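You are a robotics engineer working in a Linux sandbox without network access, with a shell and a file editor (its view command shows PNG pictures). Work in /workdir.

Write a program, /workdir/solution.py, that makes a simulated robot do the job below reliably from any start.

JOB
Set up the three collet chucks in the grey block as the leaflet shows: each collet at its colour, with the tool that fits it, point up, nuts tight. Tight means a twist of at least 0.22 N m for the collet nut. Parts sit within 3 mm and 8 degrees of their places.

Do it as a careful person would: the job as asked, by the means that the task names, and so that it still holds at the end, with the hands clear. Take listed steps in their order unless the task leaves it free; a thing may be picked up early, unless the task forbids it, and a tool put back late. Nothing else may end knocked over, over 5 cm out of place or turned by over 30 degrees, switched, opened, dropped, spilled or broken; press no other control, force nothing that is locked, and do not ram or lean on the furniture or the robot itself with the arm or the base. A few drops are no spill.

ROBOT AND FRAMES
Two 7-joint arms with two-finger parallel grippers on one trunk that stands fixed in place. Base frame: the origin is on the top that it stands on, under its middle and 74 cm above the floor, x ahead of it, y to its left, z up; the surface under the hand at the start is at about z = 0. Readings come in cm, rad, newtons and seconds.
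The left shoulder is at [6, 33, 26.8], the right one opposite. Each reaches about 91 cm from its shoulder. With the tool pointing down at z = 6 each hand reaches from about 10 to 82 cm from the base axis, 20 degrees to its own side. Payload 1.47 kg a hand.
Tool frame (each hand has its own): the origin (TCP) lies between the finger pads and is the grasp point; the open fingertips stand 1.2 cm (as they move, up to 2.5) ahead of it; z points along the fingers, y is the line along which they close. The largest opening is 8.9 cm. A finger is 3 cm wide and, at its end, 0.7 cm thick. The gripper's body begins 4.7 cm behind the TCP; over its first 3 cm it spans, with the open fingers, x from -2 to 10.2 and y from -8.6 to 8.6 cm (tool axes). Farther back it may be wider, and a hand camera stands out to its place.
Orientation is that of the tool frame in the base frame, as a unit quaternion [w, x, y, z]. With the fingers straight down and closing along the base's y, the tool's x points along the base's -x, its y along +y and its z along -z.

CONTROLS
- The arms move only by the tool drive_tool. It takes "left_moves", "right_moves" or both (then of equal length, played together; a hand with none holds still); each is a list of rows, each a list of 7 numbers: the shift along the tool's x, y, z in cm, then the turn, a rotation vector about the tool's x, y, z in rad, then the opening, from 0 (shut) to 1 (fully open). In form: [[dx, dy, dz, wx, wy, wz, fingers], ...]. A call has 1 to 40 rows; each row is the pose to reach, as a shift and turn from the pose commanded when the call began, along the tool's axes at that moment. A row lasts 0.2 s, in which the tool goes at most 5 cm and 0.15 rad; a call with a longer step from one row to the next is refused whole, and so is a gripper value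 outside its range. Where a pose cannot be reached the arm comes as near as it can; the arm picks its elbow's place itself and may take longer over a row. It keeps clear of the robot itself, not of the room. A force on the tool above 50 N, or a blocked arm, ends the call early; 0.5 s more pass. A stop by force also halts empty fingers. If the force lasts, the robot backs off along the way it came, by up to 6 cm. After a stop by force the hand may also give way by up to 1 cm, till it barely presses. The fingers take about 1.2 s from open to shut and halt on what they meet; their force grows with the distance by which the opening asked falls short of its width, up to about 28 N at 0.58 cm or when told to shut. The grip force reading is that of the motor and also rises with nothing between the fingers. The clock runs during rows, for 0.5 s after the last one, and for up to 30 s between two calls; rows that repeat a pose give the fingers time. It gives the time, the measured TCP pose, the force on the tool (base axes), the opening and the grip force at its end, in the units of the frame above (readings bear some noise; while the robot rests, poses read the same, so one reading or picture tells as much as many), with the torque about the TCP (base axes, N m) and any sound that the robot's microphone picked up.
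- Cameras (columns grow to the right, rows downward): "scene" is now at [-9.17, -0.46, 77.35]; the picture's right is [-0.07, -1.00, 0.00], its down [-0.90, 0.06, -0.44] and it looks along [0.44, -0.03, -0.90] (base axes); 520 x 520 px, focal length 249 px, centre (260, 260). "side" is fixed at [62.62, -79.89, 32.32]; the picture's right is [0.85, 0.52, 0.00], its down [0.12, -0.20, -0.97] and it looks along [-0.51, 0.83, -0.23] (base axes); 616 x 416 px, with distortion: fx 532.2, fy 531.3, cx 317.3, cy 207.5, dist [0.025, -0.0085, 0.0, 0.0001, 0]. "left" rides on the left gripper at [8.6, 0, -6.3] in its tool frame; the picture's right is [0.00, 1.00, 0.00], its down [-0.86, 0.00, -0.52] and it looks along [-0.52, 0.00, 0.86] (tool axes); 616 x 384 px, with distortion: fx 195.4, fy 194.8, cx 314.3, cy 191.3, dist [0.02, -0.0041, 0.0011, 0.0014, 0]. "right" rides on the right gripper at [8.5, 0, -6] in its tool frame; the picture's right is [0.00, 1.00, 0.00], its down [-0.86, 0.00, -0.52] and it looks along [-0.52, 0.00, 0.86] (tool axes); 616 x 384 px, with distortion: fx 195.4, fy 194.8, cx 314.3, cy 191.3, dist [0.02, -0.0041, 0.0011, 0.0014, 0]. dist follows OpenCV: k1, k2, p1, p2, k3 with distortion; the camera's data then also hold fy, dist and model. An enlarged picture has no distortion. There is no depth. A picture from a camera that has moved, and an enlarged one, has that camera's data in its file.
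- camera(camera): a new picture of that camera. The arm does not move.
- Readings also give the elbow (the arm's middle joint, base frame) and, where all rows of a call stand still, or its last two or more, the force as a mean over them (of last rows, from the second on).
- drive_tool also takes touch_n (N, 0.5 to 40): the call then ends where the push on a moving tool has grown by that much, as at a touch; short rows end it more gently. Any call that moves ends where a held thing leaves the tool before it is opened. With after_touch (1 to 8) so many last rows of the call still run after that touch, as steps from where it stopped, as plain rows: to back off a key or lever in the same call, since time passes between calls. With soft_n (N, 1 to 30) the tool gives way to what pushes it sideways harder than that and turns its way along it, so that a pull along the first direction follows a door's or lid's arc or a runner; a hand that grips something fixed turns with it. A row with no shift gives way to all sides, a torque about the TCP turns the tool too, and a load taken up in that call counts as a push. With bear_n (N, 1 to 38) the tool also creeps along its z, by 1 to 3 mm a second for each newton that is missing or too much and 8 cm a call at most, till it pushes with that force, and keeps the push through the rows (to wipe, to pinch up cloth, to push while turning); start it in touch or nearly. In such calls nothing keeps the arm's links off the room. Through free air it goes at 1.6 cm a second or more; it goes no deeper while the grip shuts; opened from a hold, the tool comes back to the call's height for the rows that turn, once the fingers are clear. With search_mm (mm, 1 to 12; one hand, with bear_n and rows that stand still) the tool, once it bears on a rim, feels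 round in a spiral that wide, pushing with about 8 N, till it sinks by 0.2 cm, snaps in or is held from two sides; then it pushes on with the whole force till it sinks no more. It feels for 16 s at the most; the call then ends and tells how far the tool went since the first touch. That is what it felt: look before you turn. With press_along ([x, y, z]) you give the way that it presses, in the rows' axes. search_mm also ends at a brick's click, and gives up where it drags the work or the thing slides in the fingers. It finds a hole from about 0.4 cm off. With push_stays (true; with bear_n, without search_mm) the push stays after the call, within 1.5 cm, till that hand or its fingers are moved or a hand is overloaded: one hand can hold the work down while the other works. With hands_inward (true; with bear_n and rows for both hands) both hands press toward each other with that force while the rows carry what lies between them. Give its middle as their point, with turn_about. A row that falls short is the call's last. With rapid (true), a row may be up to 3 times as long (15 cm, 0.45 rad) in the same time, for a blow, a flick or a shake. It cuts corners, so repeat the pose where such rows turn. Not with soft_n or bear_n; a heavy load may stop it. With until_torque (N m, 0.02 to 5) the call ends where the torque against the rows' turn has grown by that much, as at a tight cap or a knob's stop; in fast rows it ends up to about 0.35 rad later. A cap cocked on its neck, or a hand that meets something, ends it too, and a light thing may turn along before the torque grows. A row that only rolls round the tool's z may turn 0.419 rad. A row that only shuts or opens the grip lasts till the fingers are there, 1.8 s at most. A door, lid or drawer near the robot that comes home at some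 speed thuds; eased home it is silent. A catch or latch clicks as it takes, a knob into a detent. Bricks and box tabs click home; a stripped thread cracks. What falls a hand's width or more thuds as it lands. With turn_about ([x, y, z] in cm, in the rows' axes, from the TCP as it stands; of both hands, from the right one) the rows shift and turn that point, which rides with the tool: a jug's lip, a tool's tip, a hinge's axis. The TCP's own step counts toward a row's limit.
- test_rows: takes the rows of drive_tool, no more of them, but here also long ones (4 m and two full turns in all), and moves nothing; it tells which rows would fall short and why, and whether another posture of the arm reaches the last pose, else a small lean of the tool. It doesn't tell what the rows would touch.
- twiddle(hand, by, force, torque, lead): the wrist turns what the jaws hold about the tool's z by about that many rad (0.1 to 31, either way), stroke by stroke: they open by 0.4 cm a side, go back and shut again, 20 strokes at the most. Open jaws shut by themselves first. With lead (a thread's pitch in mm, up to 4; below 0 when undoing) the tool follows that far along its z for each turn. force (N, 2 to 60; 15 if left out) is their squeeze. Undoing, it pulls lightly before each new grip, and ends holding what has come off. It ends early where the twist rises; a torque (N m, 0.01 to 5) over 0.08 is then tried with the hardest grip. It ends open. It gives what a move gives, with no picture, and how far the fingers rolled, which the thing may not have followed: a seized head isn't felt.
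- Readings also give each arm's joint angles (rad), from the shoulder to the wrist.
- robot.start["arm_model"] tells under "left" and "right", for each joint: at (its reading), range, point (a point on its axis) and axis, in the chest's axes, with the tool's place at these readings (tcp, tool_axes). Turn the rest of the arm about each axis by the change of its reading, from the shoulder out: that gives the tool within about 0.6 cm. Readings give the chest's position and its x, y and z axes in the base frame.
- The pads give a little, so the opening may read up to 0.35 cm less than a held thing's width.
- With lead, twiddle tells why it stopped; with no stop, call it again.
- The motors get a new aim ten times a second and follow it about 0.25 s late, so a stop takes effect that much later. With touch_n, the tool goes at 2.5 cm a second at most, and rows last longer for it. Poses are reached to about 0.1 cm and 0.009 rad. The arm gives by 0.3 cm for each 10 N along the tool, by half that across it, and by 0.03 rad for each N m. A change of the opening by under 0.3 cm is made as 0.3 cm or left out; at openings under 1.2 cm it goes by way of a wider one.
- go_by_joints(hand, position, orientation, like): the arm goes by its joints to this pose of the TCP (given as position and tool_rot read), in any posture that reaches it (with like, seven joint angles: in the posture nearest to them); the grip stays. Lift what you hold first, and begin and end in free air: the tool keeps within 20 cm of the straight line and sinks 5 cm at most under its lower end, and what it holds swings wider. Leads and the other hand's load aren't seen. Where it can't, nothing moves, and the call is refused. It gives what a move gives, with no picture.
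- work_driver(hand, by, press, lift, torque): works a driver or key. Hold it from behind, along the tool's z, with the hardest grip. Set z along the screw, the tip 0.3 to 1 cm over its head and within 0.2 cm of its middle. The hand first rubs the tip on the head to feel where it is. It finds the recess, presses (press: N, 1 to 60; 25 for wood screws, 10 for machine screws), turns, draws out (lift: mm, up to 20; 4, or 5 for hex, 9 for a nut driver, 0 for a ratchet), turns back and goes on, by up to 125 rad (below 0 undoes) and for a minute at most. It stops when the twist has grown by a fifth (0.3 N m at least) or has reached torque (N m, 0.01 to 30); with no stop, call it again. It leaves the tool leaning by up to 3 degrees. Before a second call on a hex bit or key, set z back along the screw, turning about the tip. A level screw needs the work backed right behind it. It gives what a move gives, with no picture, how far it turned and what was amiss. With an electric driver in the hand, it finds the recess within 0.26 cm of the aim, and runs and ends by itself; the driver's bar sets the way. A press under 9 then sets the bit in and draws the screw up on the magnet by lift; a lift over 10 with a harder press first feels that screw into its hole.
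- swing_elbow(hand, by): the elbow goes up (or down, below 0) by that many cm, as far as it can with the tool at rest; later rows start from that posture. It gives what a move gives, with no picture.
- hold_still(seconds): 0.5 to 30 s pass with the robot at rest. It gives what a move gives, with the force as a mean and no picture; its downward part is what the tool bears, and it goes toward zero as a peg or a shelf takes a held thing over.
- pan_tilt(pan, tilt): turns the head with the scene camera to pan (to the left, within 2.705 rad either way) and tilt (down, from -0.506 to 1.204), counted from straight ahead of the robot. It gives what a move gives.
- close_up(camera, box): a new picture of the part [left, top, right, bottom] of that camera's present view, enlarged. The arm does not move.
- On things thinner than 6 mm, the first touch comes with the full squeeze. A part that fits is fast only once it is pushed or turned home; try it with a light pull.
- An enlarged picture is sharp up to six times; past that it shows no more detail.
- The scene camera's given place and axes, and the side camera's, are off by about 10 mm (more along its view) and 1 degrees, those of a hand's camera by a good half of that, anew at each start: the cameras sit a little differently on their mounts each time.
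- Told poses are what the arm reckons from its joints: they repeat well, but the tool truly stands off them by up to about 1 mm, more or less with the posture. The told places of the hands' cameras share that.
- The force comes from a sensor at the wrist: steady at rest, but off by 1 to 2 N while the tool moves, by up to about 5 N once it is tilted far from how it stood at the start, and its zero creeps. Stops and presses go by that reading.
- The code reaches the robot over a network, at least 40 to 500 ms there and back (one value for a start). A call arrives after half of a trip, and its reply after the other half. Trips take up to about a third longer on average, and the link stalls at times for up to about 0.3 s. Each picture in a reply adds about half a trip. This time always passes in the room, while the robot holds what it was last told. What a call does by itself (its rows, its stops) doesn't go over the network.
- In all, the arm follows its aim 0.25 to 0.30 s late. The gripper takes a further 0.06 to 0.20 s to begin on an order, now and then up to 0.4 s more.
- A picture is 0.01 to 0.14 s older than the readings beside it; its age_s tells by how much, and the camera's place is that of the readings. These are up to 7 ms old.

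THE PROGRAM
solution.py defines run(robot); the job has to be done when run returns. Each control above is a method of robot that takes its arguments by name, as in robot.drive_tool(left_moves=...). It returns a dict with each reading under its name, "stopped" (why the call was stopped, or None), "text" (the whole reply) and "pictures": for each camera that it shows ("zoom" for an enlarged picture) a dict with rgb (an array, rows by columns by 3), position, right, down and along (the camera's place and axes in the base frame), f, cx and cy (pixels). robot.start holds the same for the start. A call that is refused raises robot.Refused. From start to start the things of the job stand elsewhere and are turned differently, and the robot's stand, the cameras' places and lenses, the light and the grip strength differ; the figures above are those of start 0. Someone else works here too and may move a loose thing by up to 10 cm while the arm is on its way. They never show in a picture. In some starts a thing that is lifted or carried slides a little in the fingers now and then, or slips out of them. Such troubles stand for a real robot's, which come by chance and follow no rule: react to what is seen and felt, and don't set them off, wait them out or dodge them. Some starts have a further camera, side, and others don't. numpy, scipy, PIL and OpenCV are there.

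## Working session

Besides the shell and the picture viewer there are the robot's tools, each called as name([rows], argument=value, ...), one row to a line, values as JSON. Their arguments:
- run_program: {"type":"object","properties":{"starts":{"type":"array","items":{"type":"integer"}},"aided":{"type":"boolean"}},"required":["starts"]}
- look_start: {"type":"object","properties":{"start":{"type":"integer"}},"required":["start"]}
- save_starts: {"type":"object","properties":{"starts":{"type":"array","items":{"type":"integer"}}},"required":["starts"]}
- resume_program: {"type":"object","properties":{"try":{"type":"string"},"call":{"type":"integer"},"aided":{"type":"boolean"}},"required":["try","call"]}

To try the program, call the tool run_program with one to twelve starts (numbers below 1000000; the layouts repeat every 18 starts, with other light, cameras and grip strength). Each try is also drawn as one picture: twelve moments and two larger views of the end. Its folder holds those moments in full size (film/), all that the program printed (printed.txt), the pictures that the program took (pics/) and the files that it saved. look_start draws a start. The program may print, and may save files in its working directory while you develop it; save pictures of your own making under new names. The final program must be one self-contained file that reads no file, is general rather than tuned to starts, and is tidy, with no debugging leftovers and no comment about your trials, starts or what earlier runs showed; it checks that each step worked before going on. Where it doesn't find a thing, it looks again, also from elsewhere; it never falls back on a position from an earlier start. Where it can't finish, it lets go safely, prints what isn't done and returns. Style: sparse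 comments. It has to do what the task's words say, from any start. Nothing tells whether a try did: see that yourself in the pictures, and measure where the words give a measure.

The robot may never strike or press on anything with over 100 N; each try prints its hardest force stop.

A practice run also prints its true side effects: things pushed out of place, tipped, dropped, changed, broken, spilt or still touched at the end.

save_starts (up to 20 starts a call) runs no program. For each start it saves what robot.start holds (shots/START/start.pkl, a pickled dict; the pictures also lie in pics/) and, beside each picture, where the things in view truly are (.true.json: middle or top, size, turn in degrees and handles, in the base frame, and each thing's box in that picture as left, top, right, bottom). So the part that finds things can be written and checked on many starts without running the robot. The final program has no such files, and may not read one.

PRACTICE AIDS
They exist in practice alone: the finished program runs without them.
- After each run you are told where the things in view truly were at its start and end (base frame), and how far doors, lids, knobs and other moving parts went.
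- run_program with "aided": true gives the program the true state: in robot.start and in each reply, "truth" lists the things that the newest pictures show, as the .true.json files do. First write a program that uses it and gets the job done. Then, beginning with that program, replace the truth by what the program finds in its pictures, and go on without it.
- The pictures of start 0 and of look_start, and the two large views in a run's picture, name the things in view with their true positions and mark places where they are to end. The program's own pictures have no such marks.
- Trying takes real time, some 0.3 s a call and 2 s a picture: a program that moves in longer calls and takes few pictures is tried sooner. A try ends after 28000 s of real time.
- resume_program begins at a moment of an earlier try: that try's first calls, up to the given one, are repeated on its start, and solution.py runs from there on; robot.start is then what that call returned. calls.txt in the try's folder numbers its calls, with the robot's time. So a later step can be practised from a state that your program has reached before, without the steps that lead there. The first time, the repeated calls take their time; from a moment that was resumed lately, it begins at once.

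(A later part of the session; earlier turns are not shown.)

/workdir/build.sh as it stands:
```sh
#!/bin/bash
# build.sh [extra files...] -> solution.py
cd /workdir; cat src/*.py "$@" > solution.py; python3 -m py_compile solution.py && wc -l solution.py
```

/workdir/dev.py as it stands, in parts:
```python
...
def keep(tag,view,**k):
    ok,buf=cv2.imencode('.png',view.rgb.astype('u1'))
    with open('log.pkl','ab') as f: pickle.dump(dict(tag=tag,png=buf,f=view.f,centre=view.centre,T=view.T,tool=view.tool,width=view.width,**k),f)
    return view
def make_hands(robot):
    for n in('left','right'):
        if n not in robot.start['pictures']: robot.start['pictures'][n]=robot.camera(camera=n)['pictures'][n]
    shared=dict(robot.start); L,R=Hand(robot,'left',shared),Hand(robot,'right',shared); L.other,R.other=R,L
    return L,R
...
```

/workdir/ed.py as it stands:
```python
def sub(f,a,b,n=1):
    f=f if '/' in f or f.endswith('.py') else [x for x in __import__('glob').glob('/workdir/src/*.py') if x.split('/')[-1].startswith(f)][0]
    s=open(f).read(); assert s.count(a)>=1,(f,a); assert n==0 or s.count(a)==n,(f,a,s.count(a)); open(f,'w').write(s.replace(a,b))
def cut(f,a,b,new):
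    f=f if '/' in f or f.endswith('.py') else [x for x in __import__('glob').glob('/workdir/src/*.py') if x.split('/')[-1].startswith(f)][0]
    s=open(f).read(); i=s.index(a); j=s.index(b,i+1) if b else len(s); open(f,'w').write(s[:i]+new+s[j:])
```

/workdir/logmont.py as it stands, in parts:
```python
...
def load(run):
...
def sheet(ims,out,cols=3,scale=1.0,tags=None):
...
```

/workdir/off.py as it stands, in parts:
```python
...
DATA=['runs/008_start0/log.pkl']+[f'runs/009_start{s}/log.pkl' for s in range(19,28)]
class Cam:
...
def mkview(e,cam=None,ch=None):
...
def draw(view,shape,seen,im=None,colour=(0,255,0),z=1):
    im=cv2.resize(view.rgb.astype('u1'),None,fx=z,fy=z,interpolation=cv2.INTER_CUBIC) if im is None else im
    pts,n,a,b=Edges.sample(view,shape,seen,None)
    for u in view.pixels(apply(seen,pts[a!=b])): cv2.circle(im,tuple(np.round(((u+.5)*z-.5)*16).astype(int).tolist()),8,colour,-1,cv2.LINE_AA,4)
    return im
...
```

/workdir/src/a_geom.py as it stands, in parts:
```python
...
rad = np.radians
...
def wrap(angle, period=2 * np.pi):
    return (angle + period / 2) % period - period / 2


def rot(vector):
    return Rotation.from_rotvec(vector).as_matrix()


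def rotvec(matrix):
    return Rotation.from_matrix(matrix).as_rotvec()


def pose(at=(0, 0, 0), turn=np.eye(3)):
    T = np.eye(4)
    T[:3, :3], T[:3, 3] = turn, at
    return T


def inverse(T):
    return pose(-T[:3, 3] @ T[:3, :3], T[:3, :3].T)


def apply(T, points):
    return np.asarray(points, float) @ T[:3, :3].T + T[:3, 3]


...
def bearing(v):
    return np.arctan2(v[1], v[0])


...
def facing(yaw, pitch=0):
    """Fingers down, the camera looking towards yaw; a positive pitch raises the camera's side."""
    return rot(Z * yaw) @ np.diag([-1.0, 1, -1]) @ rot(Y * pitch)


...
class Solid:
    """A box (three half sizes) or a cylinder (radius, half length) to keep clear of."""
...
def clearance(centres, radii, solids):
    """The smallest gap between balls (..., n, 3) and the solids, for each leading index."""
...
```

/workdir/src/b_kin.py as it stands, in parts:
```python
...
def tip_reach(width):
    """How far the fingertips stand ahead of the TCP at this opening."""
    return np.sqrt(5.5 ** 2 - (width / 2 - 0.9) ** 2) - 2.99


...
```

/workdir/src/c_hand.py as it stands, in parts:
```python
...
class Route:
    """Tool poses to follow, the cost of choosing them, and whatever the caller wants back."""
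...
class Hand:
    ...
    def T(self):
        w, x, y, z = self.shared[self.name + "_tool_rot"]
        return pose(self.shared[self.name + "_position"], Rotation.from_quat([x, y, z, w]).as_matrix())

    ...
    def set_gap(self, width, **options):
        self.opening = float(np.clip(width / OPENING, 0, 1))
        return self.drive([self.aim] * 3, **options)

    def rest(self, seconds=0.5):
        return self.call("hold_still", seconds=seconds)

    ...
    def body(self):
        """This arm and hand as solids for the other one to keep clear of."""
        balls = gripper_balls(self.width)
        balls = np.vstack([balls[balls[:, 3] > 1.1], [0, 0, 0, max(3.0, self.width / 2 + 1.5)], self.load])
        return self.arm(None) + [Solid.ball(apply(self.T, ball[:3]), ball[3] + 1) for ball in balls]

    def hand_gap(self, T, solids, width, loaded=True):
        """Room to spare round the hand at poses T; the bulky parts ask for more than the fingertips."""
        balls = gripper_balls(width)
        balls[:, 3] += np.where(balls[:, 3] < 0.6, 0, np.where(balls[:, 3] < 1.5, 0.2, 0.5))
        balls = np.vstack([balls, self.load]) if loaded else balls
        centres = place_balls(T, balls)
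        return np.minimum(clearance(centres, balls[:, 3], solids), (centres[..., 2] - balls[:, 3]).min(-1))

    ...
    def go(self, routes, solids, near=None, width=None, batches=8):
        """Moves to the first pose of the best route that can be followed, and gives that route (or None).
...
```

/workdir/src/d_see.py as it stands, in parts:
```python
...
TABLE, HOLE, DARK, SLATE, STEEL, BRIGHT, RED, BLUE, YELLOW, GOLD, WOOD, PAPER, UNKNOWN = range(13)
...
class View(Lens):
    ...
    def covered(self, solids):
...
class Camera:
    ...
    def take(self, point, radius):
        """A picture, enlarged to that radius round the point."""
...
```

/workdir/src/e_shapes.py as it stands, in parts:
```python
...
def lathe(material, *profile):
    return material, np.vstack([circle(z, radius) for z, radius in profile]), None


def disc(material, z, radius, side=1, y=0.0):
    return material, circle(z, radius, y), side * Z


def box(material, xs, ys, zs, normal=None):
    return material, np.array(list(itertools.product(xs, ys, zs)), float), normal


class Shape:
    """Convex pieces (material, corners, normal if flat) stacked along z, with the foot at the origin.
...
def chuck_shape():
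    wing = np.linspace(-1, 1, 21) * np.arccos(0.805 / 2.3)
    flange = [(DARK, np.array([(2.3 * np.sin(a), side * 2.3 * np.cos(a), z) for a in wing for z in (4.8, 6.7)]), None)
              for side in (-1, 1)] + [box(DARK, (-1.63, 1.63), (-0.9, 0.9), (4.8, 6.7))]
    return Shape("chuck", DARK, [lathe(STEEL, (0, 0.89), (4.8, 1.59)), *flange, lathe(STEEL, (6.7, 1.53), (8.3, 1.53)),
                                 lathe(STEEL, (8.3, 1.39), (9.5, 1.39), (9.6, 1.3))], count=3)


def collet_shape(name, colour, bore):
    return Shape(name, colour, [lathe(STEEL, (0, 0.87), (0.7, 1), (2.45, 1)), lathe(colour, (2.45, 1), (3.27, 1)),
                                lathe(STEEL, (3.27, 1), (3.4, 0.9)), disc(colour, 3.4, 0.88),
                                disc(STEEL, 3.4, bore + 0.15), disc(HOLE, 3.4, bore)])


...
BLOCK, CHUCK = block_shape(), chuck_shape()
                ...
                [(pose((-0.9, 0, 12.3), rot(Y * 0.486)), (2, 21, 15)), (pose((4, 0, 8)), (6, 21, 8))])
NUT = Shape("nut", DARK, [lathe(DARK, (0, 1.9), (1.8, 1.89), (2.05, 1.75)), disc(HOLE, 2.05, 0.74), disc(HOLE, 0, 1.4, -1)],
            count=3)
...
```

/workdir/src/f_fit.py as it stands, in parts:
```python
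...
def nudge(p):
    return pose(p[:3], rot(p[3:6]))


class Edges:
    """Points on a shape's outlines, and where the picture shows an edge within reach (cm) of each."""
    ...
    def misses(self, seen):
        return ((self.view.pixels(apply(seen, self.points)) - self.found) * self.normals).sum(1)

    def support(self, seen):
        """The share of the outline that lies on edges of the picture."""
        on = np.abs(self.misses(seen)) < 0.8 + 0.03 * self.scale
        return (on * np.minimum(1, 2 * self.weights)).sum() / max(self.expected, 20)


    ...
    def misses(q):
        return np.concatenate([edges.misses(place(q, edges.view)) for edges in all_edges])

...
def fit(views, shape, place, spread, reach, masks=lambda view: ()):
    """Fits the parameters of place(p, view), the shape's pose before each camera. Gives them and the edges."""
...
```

View /workdir/v/a.png

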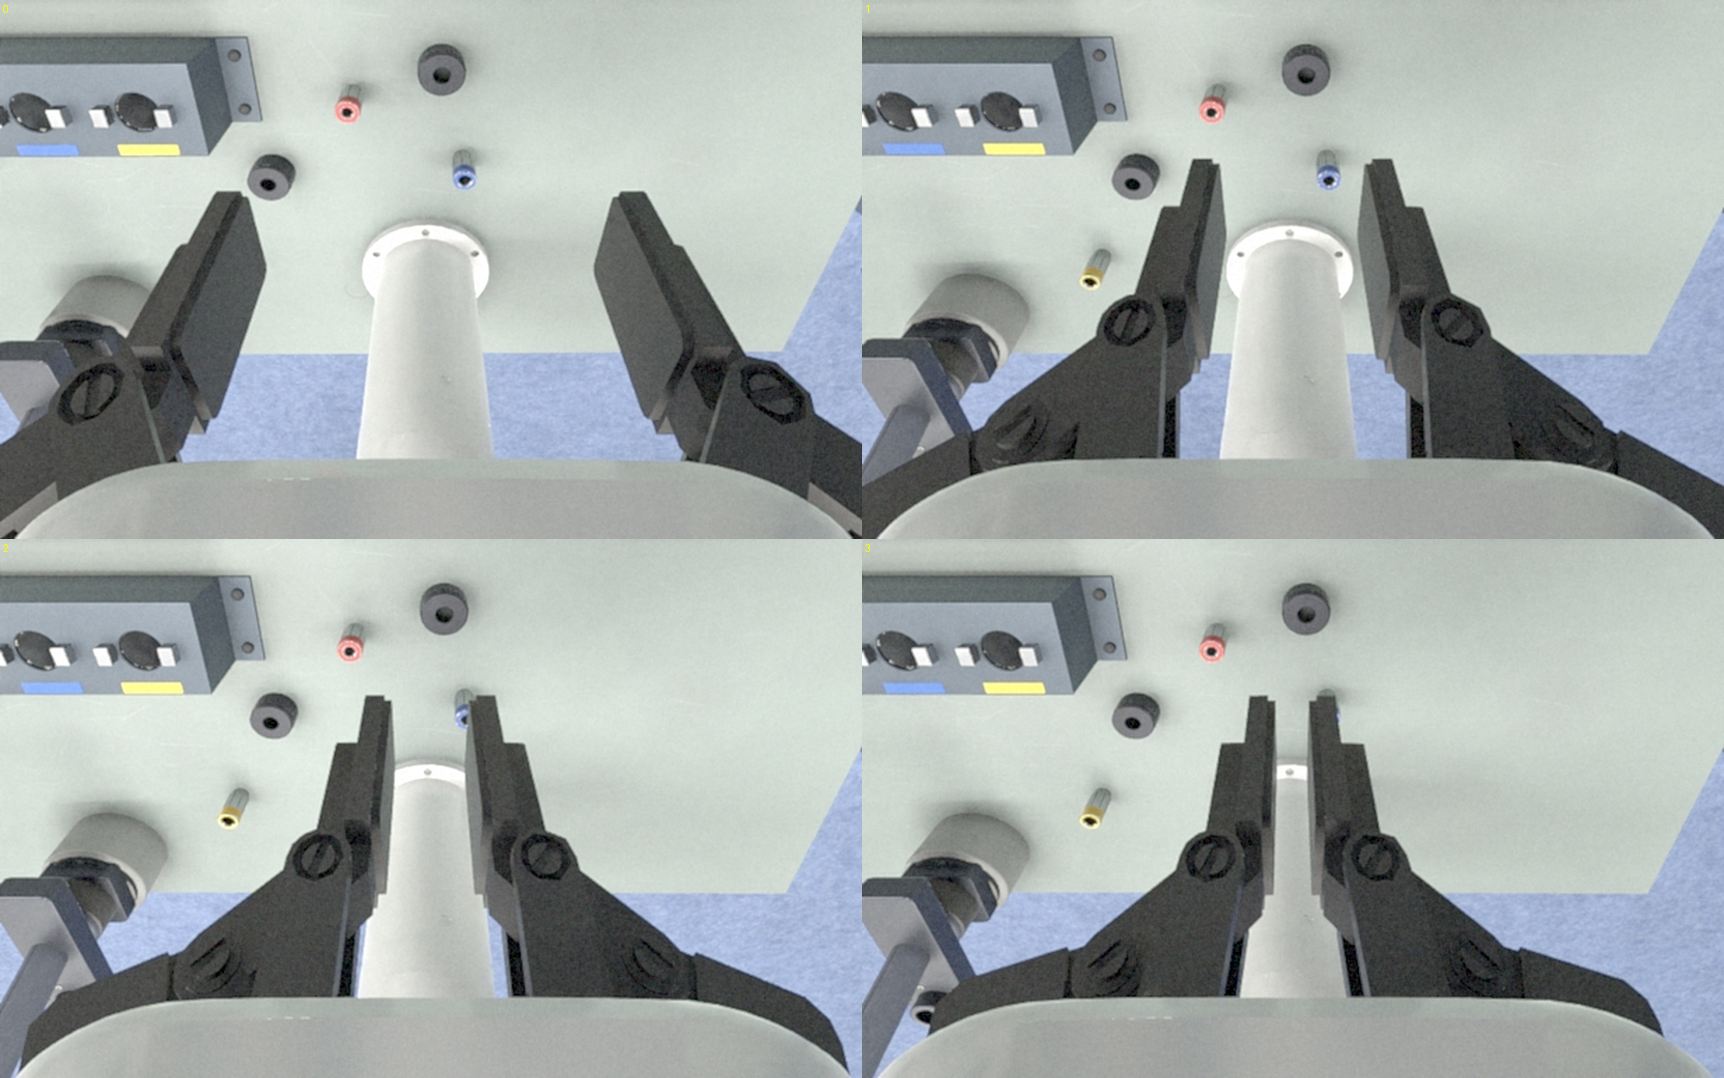

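```bash
cd /workdir; python3 - <<'EOF'
from ed import *
sub('e_','disc(STEEL, 3.4, bore + 0.15), disc(HOLE, 3.4, bore)])','disc(STEEL, 3.4, bore + 0.17), disc(HOLE, 3.4, bore + 0.06)])')
sub('e_','lathe(STEEL, (3.27, 1), (3.4, 0.9)), disc(colour, 3.4, 0.88)','lathe(STEEL, (3.27, 0.98), (3.4, 0.88)), disc(colour, 3.4, 0.86)')
sub('e_','(9.5, 1.39), (9.6, 1.3))','(9.45, 1.36), (9.6, 1.26))')
sub('e_','lathe(DARK, (0, 1.9), (1.8, 1.89), (2.05, 1.75))','lathe(DARK, (0, 1.88), (1.8, 1.87), (2.05, 1.74))')
open('src/h_job.py','w').write('''

# ---------------------------------------------------------------- looking round

def look_routes(hand, point, distance, solids, slant=0):
    """Poses from which the hand's camera sees the point, best at that slant (degrees) from the vertical."""
    routes = []
    for yaw, (pitch, off), stretch in itertools.product(
            range(0, 360, 30), ((15, 15), (30, 30), (0, 12), (0, 30), (30, 12), (45, 25), (45, 10), (-15, 30)), (1, 1.35, 1.8)):
        R = facing(rad(yaw), rad(pitch))
        eye = point - stretch * distance * R @ (-np.sin(rad(off)), 0, np.cos(rad(off)))
        cost = abs(abs(off - pitch) - slant) / 15 + abs(pitch) / 90 + 2.5 * (stretch - 1)
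        routes.append(Route(cost, pose(eye - R @ hand.camera.mount[:3, 3], R), tag=eye))
    sights = np.array([np.linspace(route.tag, point, 12)[:-2] for route in routes])
    open_sight = clearance(sights, 0.8, solids + hand.chain.column + hand.other.body() + hand.pole) > 0
    roomy = hand.hand_gap(np.array([route.poses[0] for route in routes]), solids, hand.width) > 2
    return [route for route, ok in zip(routes, open_sight & roomy) if ok]
''')
EOF
cat > t3.py <<'EOF'
def eye_routes(hand,eye,yaws,pitches):
    return [Route(abs(p-pitches[0])/30+abs(wrap(rad(a-yaws[0]))),pose(eye-R@hand.camera.mount[:3,3],R)) for a in yaws for p in pitches for R in[facing(rad(a),rad(p))]]
def run(robot):
    L,R=make_hands(robot)
    unknown=[Solid(pose((35,0,6)),(45,90,6)),Solid(pose((68,0,13)),(22,90,14))]
    def park(h):
        s=1 if h is L else -1
        return h.go([Route(0,pose((8,s*68,32),facing(rad(s*90+a)))) for a in(-90,90)],unknown)
    if abs(L.T[1,3])<45: park(L)
    for h,eyes in((R,[(27,-12),(27,-48)]),(L,[(27,22)])):
        for k,(x,y) in enumerate(eyes):
            r=h.go(eye_routes(h,np.array((x,y,44.)),(0,-30,30,-60,60,-90,90,180,150,210,120,240),(20,30,10,40)),unknown)
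            print(h.name,r and (round(np.degrees(bearing(-r.poses[0][:3,0]))),r.poses[0][2,0].round(2)),h.q)
            if k==0:
                for w in(1.5,5,8.88):
                    h.set_gap(w); h.rest(); keep('fingers '+h.name,h.camera.take(apply(h.T,(0,0,1)),2.6+.25*w),asked=w)
            if k==0: keep('wide '+h.name,h.camera.take(np.array((45.,y,0)),100),truth=robot.camera(camera=h.name).get('truth'))
            keep('survey '+h.name,h.camera.take(np.array((x,y,0.)),26),truth=robot.camera(camera=h.name).get('truth'))
        if h is R: park(h)
EOF
./build.sh dev.py t3.py; python3 - <<'EOF'
exec(open('/workdir/off.py').read())
cal=pickle.load(open('/workdir/cal.pkl','rb'))
for (f,h),(m,B) in cal.items():
    e=[e for e in load(f) if e['tag']=='cal '+h][0]; told=inverse(e['tool'])@e['T']; D=inverse(told)@m
    print(f[5:16],h,D[:3,3],np.degrees(rotvec(D[:3,:3])),'told',told[:3,3],'true',m[:3,3])
EOF
```

```text
1240 solution.py
008_start0/ right [-0.001 -0.323 -1.628] [ 0.052 -0.001  0.57 ] told [ 8.5   -0.103 -6.   ] true [ 9.621 -0.105 -7.225]
008_start0/ left [0.208 0.221 0.652] [-0.28   0.438  0.463] told [ 8.637 -0.073 -6.417] true [ 8.111  0.137 -5.974]
009_start19 right [-0.175  0.326  0.85 ] [0.231 0.073 0.118] told [ 8.69  -0.083 -6.25 ] true [ 7.971 -0.258 -5.691]
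009_start19 left [-0.342  0.027 -0.81 ] [-0.237  0.015  0.157] told [ 8.673 -0.03  -6.373] true [ 9.069 -0.372 -7.08 ]
009_start20 right [-0.295 -0.359  0.443] [ 0.772  0.552 -0.89 ] told [ 8.507 -0.05  -6.287] true [ 8.585 -0.346 -5.723]
009_start20 left [-0.332  0.417 -0.132] [-0.384 -0.038 -0.562] told [ 8.61  -0.013 -6.36 ] true [ 8.322 -0.345 -6.689]
009_start21 right [0.037 0.444 0.907] [ 0.02  -0.182 -0.052] told [ 8.69  0.15 -6.24] true [ 7.84   0.186 -5.695]
009_start21 left [0.47  0.6   1.066] [ 0.3    0.906 -0.029] told [ 8.65   0.087 -6.41 ] true [ 7.583  0.555 -5.809]
009_start22 right [ 0.121 -0.247 -0.362] [-0.492  0.032  0.452] told [ 8.67   0.093 -6.28 ] true [ 9.068  0.214 -6.462]
009_start22 left [ 0.053 -0.065  0.435] [0.55  0.376 0.042] told [ 8.647  0.003 -6.387] true [ 8.478  0.056 -5.982]
009_start23 right [-0.569 -0.459 -0.855] [-0.206 -0.153 -0.736] told [ 8.49  -0.031 -6.24 ] true [ 9.326 -0.597 -6.737]
009_start23 left [ 0.389  0.388 -0.422] [ 1.     0.254 -0.566] told [ 8.53 -0.02 -6.4 ] true [ 8.415  0.369 -6.961]
009_start24 right [-0.135  0.25   0.363] [0.477 0.242 1.059] told [ 8.49  0.09 -6.24] true [ 8.088 -0.045 -6.059]
009_start24 left [ 0.159 -0.627  1.045] [0.125 0.203 0.49 ] told [ 8.547  0.02  -6.407] true [ 8.545  0.176 -5.188]
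009_start25 right [0.666 0.029 0.078] [ 0.025 -0.377  0.943] told [ 8.71  -0.047 -6.27 ] true [ 8.646  0.618 -6.216]
009_start25 left [-0.211  0.235  1.787] [0.227 0.391 0.255] told [ 8.67 -0.01 -6.38] true [ 7.543 -0.222 -4.974]
009_start26 right [-0.467 -0.245 -0.634] [-0.308  0.142  0.891] told [ 8.72   0.057 -6.27 ] true [ 9.257 -0.41  -6.686]
009_start26 left [ 0.109 -0.396  0.584] [ 0.6   -0.678 -0.328] told [ 8.66  0.05 -6.38] true [ 8.697  0.159 -5.676]
009_start27 right [-0.532 -0.016 -0.092] [ 0.412 -0.027  0.072] told [ 8.74  0.01 -6.26] true [ 8.802 -0.521 -6.331]
009_start27 left [ 0.258 -0.32   0.098] [ 0.148 -0.6    0.07 ] told [ 8.67  0.04 -6.4 ] true [ 8.893  0.298 -6.151]
```

run_program(starts=[0,19,20,21,23,24], aided=true)

```text
start 0: the program ran to its end; ended at 60 s after 41 calls; force stops 0; side effects: none; picture: runs/022_start0/film.png
truly, at the start (base frame, cm): collet chuck middle [14.3, 20.5, 4.8], turned -136.0 degrees; red collet middle [25.8, -27.0, 1.7], turned 135.0 degrees; gold drill middle [45.8, -33.1, 4.9], turned -95.0 degrees; collet chuck middle [22.0, 19.7, 4.8], turned 158.0 degrees; blue collet middle [19.3, -36.3, 1.7], turned 56.0 degrees; silver reamer middle [45.4, -37.9, 4.9], turned -95.0 degrees; collet chuck middle [20.7, 10.9, 2.2], turned 33.0 degrees; yellow collet middle [7.5, -14.3, 1.7], turned 96.0 degrees; black tap middle [46.2, -28.4, 4.9], turned -95.0 degrees; collet nut middle [17.9, -19.4, 1.0], turned 176.0 degrees; collet nut middle [37.6, -26.4, 1.0], turned 49.0 degrees; collet nut middle [28.3, -34.3, 1.0], turned -47.0 degrees; collet chuck leaflet middle [53.6, 1.2, 13.3], turned -106.0 degrees; chuck carrier block middle [30.5, 24.0, 2.7], turned -90.0 degrees;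 drill block middle [45.8, -33.1, 1.5], turned -95.0 degrees
truly, at the end (base frame, cm): collet chuck middle [14.3, 20.5, 4.8], turned -136.0 degrees; red collet middle [25.8, -27.0, 1.7], turned 135.0 degrees; gold drill middle [45.8, -33.1, 4.9], turned -95.0 degrees; collet chuck middle [22.0, 19.7, 4.8], turned 158.0 degrees; blue collet middle [19.3, -36.3, 1.7], turned 56.0 degrees; silver reamer middle [45.4, -37.9, 4.9], turned -95.0 degrees; collet chuck middle [20.7, 10.9, 2.2], turned 33.0 degrees; yellow collet middle [7.5, -14.3, 1.7], turned 96.0 degrees; black tap middle [46.2, -28.4, 4.9], turned -95.0 degrees; collet nut middle [17.9, -19.4, 1.0], turned 176.0 degrees; collet nut middle [37.6, -26.4, 1.0], turned 49.0 degrees; collet nut middle [28.3, -34.3, 1.0], turned -47.0 degrees; chuck carrier block middle [30.5, 24.0, 2.7], turned -90.0 degrees; collet chuck leaflet middle [53.6, 1.2, 13.3], turned -106.0 degrees
right (0, np.float64(0.34)) [ 0.63  -0.211 -0.087  1.881  0.166  1.768 -2.587]
right (0, np.float64(0.34)) [-1.306 -0.431  0.71   1.962  0.065  1.792  2.466]
left (0, np.float64(0.34)) [ 1.215 -0.494 -0.698  2.009 -0.11   1.817 -2.527]

start 19: the program ran to its end; ended at 38 s after 37 calls; force stops 0; side effects: none; picture: runs/022_start19/film.png
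truly, at the start (base frame, cm): collet chuck middle [19.3, 34.7, 4.8], turned -175.0 degrees; red collet middle [6.0, -10.2, 1.7], turned 57.0 degrees; gold drill middle [47.7, -18.7, 4.9], turned -107.0 degrees; collet chuck middle [43.6, 24.6, 4.8], turned 170.0 degrees; blue collet middle [6.9, -22.0, 1.7], turned -61.0 degrees; silver reamer middle [46.3, -23.3, 4.9], turned -107.0 degrees; collet chuck middle [36.9, 25.8, 4.8], turned 82.0 degrees; yellow collet middle [14.8, -7.9, 1.7], turned 5.0 degrees; black tap middle [49.1, -14.1, 4.9], turned -107.0 degrees; collet nut middle [40.9, -5.6, 1.0], turned 135.0 degrees; collet nut middle [26.7, -21.3, 1.0], turned -102.0 degrees; collet nut middle [38.9, -19.3, 1.0], turned 171.0 degrees; chuck carrier block middle [30.5, 34.0, 2.7], turned -90.0 degrees; collet chuck leaflet middle [61.0, 17.9, 13.3], turned -96.0 degrees; drill block middle [47.7, -18.7, 1.5], turned -107.0 degrees
truly, at the end (base frame, cm): collet chuck middle [19.3, 34.7, 4.8], turned -175.0 degrees; red collet middle [6.0, -10.2, 1.7], turned 57.0 degrees; gold drill middle [47.7, -18.7, 4.9], turned -107.0 degrees; collet chuck middle [43.6, 24.6, 4.8], turned 170.0 degrees; blue collet middle [6.9, -22.0, 1.7], turned -61.0 degrees; silver reamer middle [46.3, -23.3, 4.9], turned -107.0 degrees; collet chuck middle [36.9, 25.8, 4.8], turned 82.0 degrees; yellow collet middle [14.8, -7.9, 1.7], turned 5.0 degrees; black tap middle [49.1, -14.1, 4.9], turned -107.0 degrees; collet nut middle [40.9, -5.6, 1.0], turned 135.0 degrees; collet nut middle [26.7, -21.3, 1.0], turned -102.0 degrees; collet nut middle [38.9, -19.3, 1.0], turned 171.0 degrees; chuck carrier block middle [30.5, 34.0, 2.7], turned -90.0 degrees; collet chuck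 leaflet middle [61.0, 17.9, 13.3], turned -96.0 degrees
right (0, np.float64(0.34)) [ 0.702 -0.213 -0.15   1.89   0.155  1.758 -2.574]
right (0, np.float64(0.34)) [-1.297 -0.422  0.712  1.967  0.058  1.784  2.477]
left (-30, np.float64(0.34)) [-0.845 -0.686  0.929  1.948  0.347  1.936  2.574]

start 20: the program ran to its end; ended at 46 s after 41 calls; force stops 0; side effects: none; picture: runs/022_start20/film.png
truly, at the start (base frame, cm): collet chuck middle [39.8, 11.4, 4.8], turned 152.0 degrees; red collet middle [16.6, -33.8, 1.7], turned -151.0 degrees; gold drill middle [40.3, -37.9, 4.9], turned -92.0 degrees; collet chuck middle [18.9, 9.3, 5.4], turned -72.0 degrees; blue collet middle [15.9, -46.7, 1.7], turned 11.0 degrees; silver reamer middle [40.1, -42.7, 4.9], turned -92.0 degrees; collet chuck middle [40.4, 0.4, 4.8], turned -152.0 degrees; yellow collet middle [17.8, -25.7, 1.7], turned -82.0 degrees; black tap middle [40.4, -33.1, 4.9], turned -92.0 degrees; collet nut middle [46.9, -32.0, 1.0], turned 82.0 degrees; collet nut middle [23.0, -40.0, 1.0], turned -89.0 degrees; collet nut middle [47.9, -58.5, 1.0], turned 149.0 degrees; drill block middle [40.3, -37.9, 1.5], turned -92.0 degrees; collet chuck leaflet middle [64.8, -21.8, 13.3], turned -91.0 degrees; chuck carrier block middle [18.9, 9.3, 2.7], turned -72.0 degrees
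truly, at the end (base frame, cm): collet chuck middle [39.8, 11.4, 4.8], turned 152.0 degrees; red collet middle [16.6, -33.8, 1.7], turned -151.0 degrees; gold drill middle [40.3, -37.9, 4.9], turned -92.0 degrees; collet chuck middle [18.9, 9.3, 5.4], turned -72.0 degrees; blue collet middle [15.9, -46.7, 1.7], turned 11.0 degrees; silver reamer middle [40.1, -42.7, 4.9], turned -92.0 degrees; collet chuck middle [40.4, 0.4, 4.8], turned -152.0 degrees; yellow collet middle [17.8, -25.7, 1.7], turned -82.0 degrees; black tap middle [40.4, -33.1, 4.9], turned -92.0 degrees; collet nut middle [46.9, -32.0, 1.0], turned 82.0 degrees; collet nut middle [23.0, -40.0, 1.0], turned -89.0 degrees; collet nut middle [47.9, -58.5, 1.0], turned 149.0 degrees; chuck carrier block middle [18.9, 9.3, 2.7], turned -72.0 degrees
right (0, np.float64(0.34)) [ 1.578 -0.36  -0.855  1.894 -0.026  1.744 -2.354]
right (-30, np.float64(0.34)) [ 0.979 -0.791 -1.026  1.864 -0.468  2.019 -2.555]
left (0, np.float64(0.34)) [ 1.222 -0.49  -0.702  2.005 -0.11   1.817 -2.525]

start 21: the program ran to its end; ended at 57 s after 44 calls; force stops 0; side effects: none; picture: runs/022_start21/film.png
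truly, at the start (base frame, cm): collet chuck middle [13.0, -1.0, 4.8], turned -78.0 degrees; red collet middle [10.4, -43.0, 1.7], turned -157.0 degrees; gold drill middle [41.1, -53.5, 4.9], turned -84.0 degrees; collet chuck middle [43.3, -5.3, 4.8], turned 174.0 degrees; blue collet middle [2.4, -60.3, 1.7], turned 170.0 degrees; silver reamer middle [41.6, -58.2, 4.9], turned -84.0 degrees; collet chuck middle [39.1, -22.6, 4.8], turned 92.0 degrees; yellow collet middle [17.1, -41.1, 1.7], turned -111.0 degrees; black tap middle [40.6, -48.7, 4.9], turned -84.0 degrees; collet nut middle [29.7, -37.3, 1.0], turned -92.0 degrees; collet nut middle [33.3, -57.8, 1.0], turned 2.0 degrees; collet nut middle [38.7, -66.2, 1.0], turned -124.0 degrees; chuck carrier block middle [25.5, -1.0, 2.7], turned -90.0 degrees; collet chuck leaflet middle [57.5, -37.7, 13.3], turned -86.0 degrees
truly, at the end (base frame, cm): collet chuck middle [13.0, -1.0, 4.8], turned -78.0 degrees; red collet middle [10.4, -43.0, 1.7], turned -157.0 degrees; gold drill middle [41.1, -53.5, 4.9], turned -84.0 degrees; collet chuck middle [43.3, -5.3, 4.8], turned 174.0 degrees; blue collet middle [2.4, -60.3, 1.7], turned 170.0 degrees; silver reamer middle [41.6, -58.2, 4.9], turned -84.0 degrees; collet chuck middle [39.1, -22.6, 4.8], turned 92.0 degrees; yellow collet middle [17.1, -41.1, 1.7], turned -111.0 degrees; black tap middle [40.6, -48.7, 4.9], turned -84.0 degrees; collet nut middle [29.7, -37.3, 1.0], turned -92.0 degrees; collet nut middle [33.3, -57.8, 1.0], turned 2.0 degrees; collet nut middle [38.7, -66.2, 1.0], turned -124.0 degrees; chuck carrier block middle [25.5, -1.0, 2.7], turned -90.0 degrees
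right (0, np.float64(0.34)) [ 0.892 -0.229 -0.318  1.895  0.122  1.752 -2.546]
right (0, np.float64(0.34)) [-1.306 -0.424  0.714  1.967  0.059  1.782  2.466]
left (0, np.float64(0.34)) [ 1.22  -0.492 -0.702  2.009 -0.108  1.813 -2.524]

start 23: the program ran to its end; ended at 51 s after 37 calls; force stops 0; side effects: none; picture: runs/022_start23/film.png
truly, at the start (base frame, cm): collet chuck middle [45.9, 39.1, 4.8], turned 90.0 degrees; red collet middle [12.5, -11.8, 1.7], turned 147.0 degrees; gold drill middle [43.5, -8.2, 4.9], turned -67.0 degrees; collet chuck middle [22.4, 28.6, 5.4], turned -119.0 degrees; blue collet middle [5.3, -15.5, 1.7], turned -155.0 degrees; silver reamer middle [45.4, -12.6, 4.9], turned -67.0 degrees; collet chuck middle [45.6, 17.8, 4.8], turned -77.0 degrees; yellow collet middle [27.9, -18.2, 1.7], turned 37.0 degrees; black tap middle [41.6, -3.8, 4.9], turned -67.0 degrees; collet nut middle [33.1, -11.7, 1.0], turned -6.0 degrees; collet nut middle [33.7, -23.4, 1.0], turned -108.0 degrees; collet nut middle [19.2, -30.1, 1.0], turned -32.0 degrees; collet chuck leaflet middle [59.7, 9.9, 13.3], turned -90.0 degrees; drill block middle [43.5, -8.2, 1.5], turned -67.0 degrees; chuck carrier block middle [22.4, 28.6, 2.7], turned -119.0 degrees
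truly, at the end (base frame, cm): collet chuck middle [45.9, 39.1, 4.8], turned 90.0 degrees; red collet middle [12.5, -11.8, 1.7], turned 147.0 degrees; gold drill middle [43.5, -8.2, 4.9], turned -67.0 degrees; collet chuck middle [22.4, 28.6, 5.4], turned -119.0 degrees; blue collet middle [5.3, -15.5, 1.7], turned -155.0 degrees; silver reamer middle [45.4, -12.6, 4.9], turned -67.0 degrees; collet chuck middle [45.6, 17.8, 4.8], turned -77.0 degrees; yellow collet middle [27.9, -18.2, 1.7], turned 37.0 degrees; black tap middle [41.6, -3.8, 4.9], turned -67.0 degrees; collet nut middle [33.1, -11.7, 1.0], turned -6.0 degrees; collet nut middle [33.7, -23.4, 1.0], turned -108.0 degrees; collet nut middle [19.2, -30.1, 1.0], turned -32.0 degrees; chuck carrier block middle [22.4, 28.6, 2.7], turned -119.0 degrees; collet chuck leaflet middle [59.7, 9.9, 13.3], turned -90.0 degrees; drill block middle [43.5, -8.2, 1.5], turned -67.0 degrees
right (0, np.float64(0.34)) [ 0.625 -0.218 -0.082  1.894  0.166  1.761 -2.583]
right (0, np.float64(0.34)) [-1.304 -0.429  0.714  1.967  0.061  1.789  2.468]
left (-30, np.float64(0.34)) [-0.846 -0.691  0.923  1.95   0.353  1.941  2.566]

start 24: the program ran to its end; ended at 60 s after 44 calls; force stops 0; side effects: none; picture: runs/022_start24/film.png
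truly, at the start (base frame, cm): collet chuck middle [14.9, 21.7, 2.1], turned -119.0 degrees; red collet middle [17.6, -40.6, 1.7], turned 27.0 degrees; gold drill middle [36.7, -33.1, 4.9], turned -72.0 degrees; collet chuck middle [28.4, 6.3, 4.8], turned 23.0 degrees; blue collet middle [17.5, -50.2, 1.7], turned -7.0 degrees; silver reamer middle [38.2, -37.7, 4.9], turned -72.0 degrees; collet chuck middle [32.0, -7.5, 4.8], turned -98.0 degrees; yellow collet middle [4.2, -19.7, 1.7], turned 110.0 degrees; black tap middle [35.2, -28.5, 4.9], turned -72.0 degrees; collet nut middle [28.0, -32.7, 1.0], turned 98.0 degrees; collet nut middle [22.9, -40.7, 1.0], turned -6.0 degrees; collet nut middle [26.7, -52.7, 1.0], turned 160.0 degrees; collet chuck leaflet middle [55.5, -12.3, 13.3], turned -97.0 degrees
truly, at the end (base frame, cm): collet chuck middle [14.9, 21.7, 2.1], turned -119.0 degrees; red collet middle [17.6, -40.6, 1.7], turned 27.0 degrees; gold drill middle [36.7, -33.1, 4.9], turned -72.0 degrees; collet chuck middle [28.4, 6.3, 4.8], turned 23.0 degrees; blue collet middle [17.5, -50.2, 1.7], turned -7.0 degrees; silver reamer middle [38.2, -37.7, 4.9], turned -72.0 degrees; collet chuck middle [32.0, -7.5, 4.8], turned -98.0 degrees; yellow collet middle [4.2, -19.7, 1.7], turned 110.0 degrees; black tap middle [35.2, -28.5, 4.9], turned -72.0 degrees; collet nut middle [28.0, -32.7, 1.0], turned 98.0 degrees; collet nut middle [22.9, -40.7, 1.0], turned -6.0 degrees; collet nut middle [26.7, -52.7, 1.0], turned 160.0 degrees; chuck carrier block middle [15.4, 7.4, 2.7], turned -81.0 degrees
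right (0, np.float64(0.34)) [ 0.869 -0.227 -0.293  1.894  0.126  1.754 -2.546]
right (0, np.float64(0.34)) [-1.316 -0.436  0.716  1.97   0.066  1.785  2.457]
left (0, np.float64(0.34)) [ 1.216 -0.501 -0.691  2.012 -0.113  1.815 -2.519]
```

```bash
cd /workdir; cat > g11.py <<'EOF'
exec(open('off.py').read())
cal=pickle.load(open('cal.pkl','rb'))
# mounts again, with the true block pose
M={}
for f in DATA:
    L=load(f); B=pose(np.round(cal[f,'right'][1][:3,3])); n=int(f.split('start')[1].split('/')[0])
    for h in('right','left'):
        vs=[mkview(e) for e in L if e['tag']=='cal '+h]; m0=cal[f,h][0]
        p,E=fit(vs,BLOCK,lambda p,v:inverse(v.tool@m0@nudge(p))@B,[.6,.6,1,.02,.02,.02],.4)
        print(n,h,p*[1,1,1,57.3,57.3,57.3],[round(e.support(inverse(e.view.tool@m0@nudge(p))@B),2) for e in E]); M[n,h]=m0@nudge(p)
pickle.dump(M,open('mounts.pkl','wb'))
EOF
python3 g11.py | sed 's/np.float64//g'
cat > g12.py <<'EOF'
exec(open('off.py').read())
M=pickle.load(open('mounts.pkl','rb'))
def fshape(w,d):
    tip,pad=tip_reach(w)+d[0],w/2+d[1]; P=[]
    for s in(-1,1):
        P+=[box(DARK,(-d[2],d[2]),(s*pad,s*(pad+d[3])),(tip-d[4],tip-d[5])),box(DARK,(-d[6],d[6]),(s*(pad+d[3]),s*(pad+d[7])),(tip-d[8],tip)),
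            box(DARK,(-d[6],d[6]),(s*(pad+d[7]),s*(pad+d[9])),(tip-d[8],tip-d[10]))]
    return Shape('f',DARK,P,bulk=[None])
d0=np.array([0,0,1.45,.2,3.7,.1,1.55,.7,3.8,1.2,1.7])
if __name__=='__main__':
    ims=[]
    for n in(0,19):
        for e in load(f'runs/022_start{n}/log.pkl'):
            if e['tag']=='fingers right':
                v=mkview(e,Cam(M[n,'right'])); print(e['width'],e['asked'],e['f']); v.rgb=255*(v.rgb/255)**.6
                ims.append(draw(v,fshape(e['width'],d0),inverse(M[n,'right'])))
    sheet(ims,'v/a.png',3)
EOF
python3 g12.py
```

```text
0 right [ 0.01   0.042  0.035  0.082 -0.007 -0.573] [(0.82), (0.97), (1.0)]
0 left [-0.101 -0.143 -0.066 -0.243 -0.001  0.103] [(0.86), (0.88), (0.21)]
19 right [ 0.085 -0.002  0.004 -0.075 -0.219 -0.449] [(0.83), (0.97), (0.97)]
19 left [-0.041  0.062  0.011  0.047  0.043 -0.177] [(0.57), (1.0), (0.9)]
20 right [-0.002  0.004 -0.039  0.029 -0.022  0.359] [(0.91), (0.89), (0.98)]
20 left [-0.009  0.006  0.018 -0.004  0.064 -0.375] [(0.98), (0.85), (0.99)]
21 right [ 0.418  0.146 -0.159  0.351 -1.143 -0.079] [(0.74), (0.69), (0.76)]
21 left [ 0.002 -0.134 -0.066 -0.312 -0.069 -0.12 ] [(0.68), (0.8), (0.8)]
22 right [-0.012  0.004  0.075 -0.021 -0.016 -0.502] [(0.95), (1.0), (0.55)]
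22 left [ 0.061 -0.284 -0.025  0.225 -0.004  0.153] [(0.0), (0.99), (0.99)]
23 right [ 0.189 -0.011  0.106 -0.064 -0.519  0.873] [(0.64), (0.78), (0.79)]
23 left [ 0.027  0.022  0.015  0.039 -0.068 -0.116] [(0.97), (0.96), (0.9)]
24 right [-0.024  0.013 -0.002  0.022  0.122 -0.815] [(0.9), (0.88), (0.93)]
24 left [ 0.007 -0.026 -0.038 -0.037 -0.02  -0.207] [(0.83), (0.92), (0.93)]
25 right [ 0.015 -0.009 -0.025 -0.013 -0.025 -0.23 ] [(0.92), (0.88), (0.98)]
25 left [ 0.032 -0.013  0.014 -0.043 -0.126  0.161] [(0.96), (0.78), (0.89)]
26 right [-0.037 -0.023  0.065 -0.056  0.086  0.199] [(0.85), (0.81), (0.91)]
26 left [ 0.102 -0.01   0.011 -0.029 -0.279  0.006] [(0.96), (0.86), (0.95)]
27 right [ 0.047 -0.009 -0.01  -0.022 -0.128 -0.066] [(0.93), (0.97), (0.98)]
27 left [ 0.021  0.005  0.001 -0.007 -0.048 -0.275] [(0.98), (0.99), (0.93)]
1.48 1.5 636.3
4.95 5 492.8
8.88 8.88 395.0
1.45 1.5 657.2
5.04 5 508.8
8.83 8.88 405.9
```

View /workdir/v/a.png

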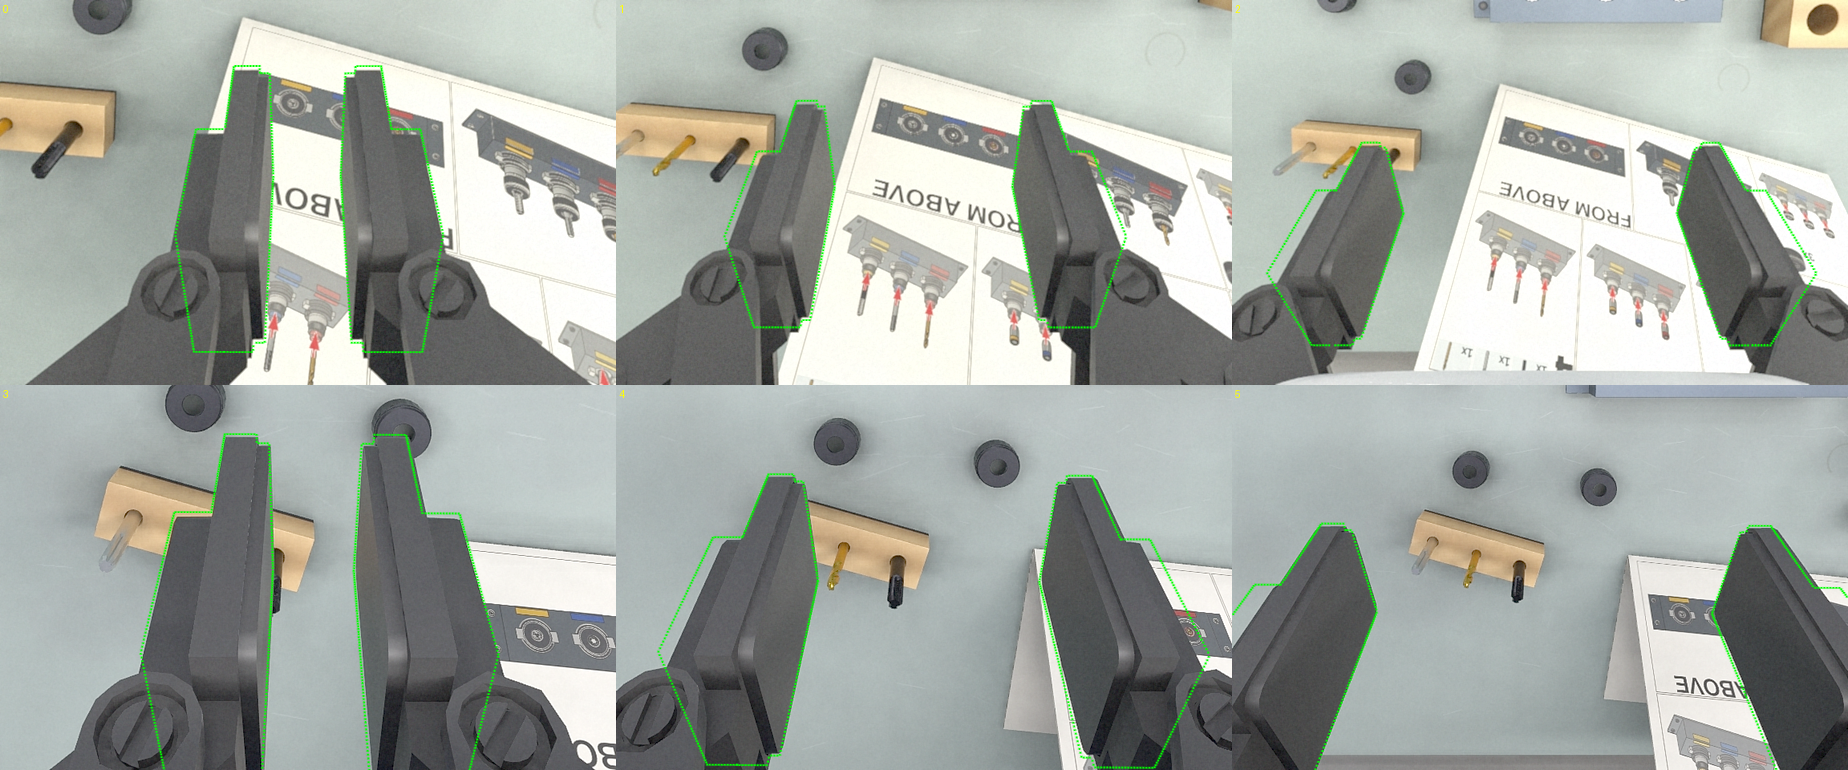

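```bash
cd /workdir; cat > g13.py <<'EOF'
exec(open('off.py').read())
from scipy.sparse import lil_matrix
M=pickle.load(open('mounts.pkl','rb')); cal=pickle.load(open('cal.pkl','rb'))
def boxes(w,d):
    tip,pad=tip_reach(w)+d[0],w/2+d[1]; P=[]
    for s in(-1,1):
        P+=[((-d[2],d[2]),(s*pad,s*(pad+d[3])),(tip-d[4],tip-d[5])),((-d[6],d[6]),(s*(pad+d[3]),s*(pad+d[7])),(tip-d[8],tip)),
            ((-d[11],d[11]),(s*(pad+d[7]),s*(pad+d[9])),(tip-d[8],tip-d[10]))]
    return P
def fshape(w,d): return Shape('f',DARK,[box(DARK,*b) for b in boxes(w,d)],bulk=[None])
d=np.array([0,0,1.45,.2,3.7,.1,1.55,.7,3.8,1.2,1.7,.8])
S=(0,19,20,21,23,24); cams=[(n,h) for n in S for h in('right','left')]
FV={c:[mkview(e,Cam(M[c])) for e in load(f'runs/022_start{c[0]}/log.pkl') if e['tag']=='fingers '+c[1]] for c in cams}
F=lambda n:[f for f in DATA if f'start{n}/' in f][0]
BV={c:[mkview(e) for e in load(F(c[0])) if e['tag']=='cal '+c[1]] for c in cams}
B0={c:cal[F(c[0]),c[1]][1] for c in cams}
def hid(v,m):
    v.T=v.tool@m; w=v.width; tip,pad=tip_reach(w),w/2
    return v.covered([Solid(v.tool@pose((0,s*(pad+2.2),tip-5.9)),(1.9,1.9,2.3)) for s in(-1,1)])
P={c:np.zeros(12) for c in cams}
for it,near in enumerate((.25,.15,.1,.07,.06)):
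    E={}
    for c in cams:
        m=M[c]@nudge(P[c]); Bp=B0[c]@pose((*P[c][6:8],0),rot(Z*P[c][8])); E[c]=([],[Edges(v,BLOCK,inverse(v.tool@m)@Bp,near+.05) for v in BV[c]])
        for k,v in enumerate(FV[c]):
            w=v.width+P[c][9+k]; e=Edges(v,fshape(w,d),inverse(m),near,None,hid(v,m)); bs=np.sort(np.array(boxes(w,d)),-1)
            out=np.maximum(bs[None,:,:,0]-e.points[:,None],e.points[:,None]-bs[None,:,:,1]); 
            fr=(e.points[:,None]-bs[None,:,:,0])/np.diff(bs)[None,:,:,0]; on=(np.minimum(abs(fr),abs(fr-1))<1e-6).sum(-1)
            e.k=(on*(out.max(-1)<1e-6)).argmax(1); e.fr=fr[np.arange(len(e.k)),e.k]; E[c][0].append(e)
    def res(x):
        dd=x[:12]; r=[(dd-d)/.2]
        for i,c in enumerate(cams):
            p=x[12+12*i:24+12*i]; m=M[c]@nudge(p); Bp=B0[c]@pose((*p[6:8],0),rot(Z*p[8])); r.append(p[9:]/.04)
            for k,e in enumerate(E[c][0]):
                bs=np.sort(np.array(boxes(e.view.width+p[9+k],dd)),-1)[e.k]; e.points=bs[...,0]+e.fr*np.diff(bs)[...,0]
                r.append(e.misses(inverse(m))*e.weights*1.5)
            r+=[e.misses(inverse(e.view.tool@m)@Bp)*e.weights*.7 for e in E[c][1]]
        return np.concatenate(r)
    s=least_squares(res,np.concatenate([d]+[P[c] for c in cams]),loss='cauchy',x_scale='jac',max_nfev=6); d=s.x[:12]
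    for i,c in enumerate(cams): P[c]=s.x[12+12*i:24+12*i]
    print(d,np.median(abs(s.fun)))
for c in cams:
    p=P[c]; Bp=B0[c]@pose((*p[6:8],0),rot(Z*p[8])); m=M[c]@nudge(p)
    print(c,Bp[:2,3],np.degrees(bearing(Bp[:,0])).round(2),p[9:],[round(float(np.median(abs(e.misses(inverse(m))))),2) for e in E[c][0]],[round(float(np.median(abs(e.misses(inverse(e.view.tool@m)@Bp)))),2) for e in E[c][1]])
pickle.dump((d,{c:M[c]@nudge(P[c]) for c in cams}),open('fing.pkl','wb'))
ims=[]
for c in cams[:3]:
    for k,v in enumerate(FV[c]):
        m=M[c]@nudge(P[c]); v.rgb=255*(v.rgb/255)**.6; v.rgb[hid(v,m)]*=(1,.7,.7); ims.append(draw(v,fshape(v.width+P[c][9+k],d),inverse(m)))
sheet(ims,'v/a.png',3)
EOF
time python3 g13.py
```

```text
[-0.006  0.004  1.435  0.196  3.667  0.078  1.555  0.708  3.775  1.342  1.752  0.873] 0.4145439157847124
[-0.033  0.003  1.43   0.197  3.641  0.033  1.566  0.712  2.712  1.374  1.686  0.847] 0.2918078160490551
[-0.159  0.002  1.406  0.222  3.552 -0.081  1.607  0.7    2.608  1.4    1.475  0.801] 0.23987691845936604
[-0.159  0.002  1.406  0.222  3.552 -0.081  1.607  0.7    2.608  1.4    1.475  0.801] 0.23641423676080384
[-0.16   0.002  1.405  0.222  3.553 -0.08   1.607  0.7    2.611  1.399  1.471  0.802] 0.22719575935399366
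(0, 'right') [26.987 -4.947] 0.01 [0.003 0.039 0.007] [0.25, 0.17, 0.27] [0.36, 0.3, 0.24]
(0, 'left') [27.09  -4.927] 0.15 [ 0.003 -0.029 -0.012] [0.26, 0.21, 0.22] [0.31, 0.36, 0.37]
(19, 'right') [26.98   5.058] 0.05 [-0.011 -0.025 -0.048] [0.19, 0.19, 0.25] [0.38, 0.34, 0.48]
(19, 'left') [26.938  5.032] -0.01 [ 0.002  0.007 -0.004] [0.14, 0.22, 0.24] [0.29, 0.3, 0.29]
(20, 'right') [ 27.032 -20.006] -0.04 [ 0.018  0.004 -0.003] [0.17, 0.11, 0.23] [0.33, 0.39, 0.32]
(20, 'left') [ 26.978 -20.001] 0.06 [ 0.017  0.002 -0.014] [0.13, 0.2, 0.16] [0.35, 0.36, 0.37]
(21, 'right') [ 22.064 -29.978] -0.17 [-0.165 -0.09  -0.182] [1.92, 1.74, 1.73] [0.57, 0.64, 0.5]
(21, 'left') [ 22.043 -29.959] -0.04 [ 0.009 -0.003  0.005] [0.22, 0.15, 0.33] [0.51, 0.56, 0.53]
(23, 'right') [26.941  5.065] -0.22 [ 0.008 -0.005 -0.028] [0.44, 0.26, 0.31] [0.5, 0.27, 0.39]
(23, 'left') [26.982  5.012] -0.09 [-0.019  0.008 -0.008] [0.17, 0.25, 0.29] [0.29, 0.36, 0.41]
(24, 'right') [ 21.986 -19.991] 0.15 [-0.093  0.064 -1.496] [0.96, 0.96, 2.28] [0.37, 0.7, 0.57]
(24, 'left') [ 22.035 -19.999] 0.11 [ 0.931 -0.02  -0.031] [1.82, 0.11, 0.14] [0.42, 0.43, 0.33]
real	0m28.461s
user	0m29.761s
sys	0m3.030s
```

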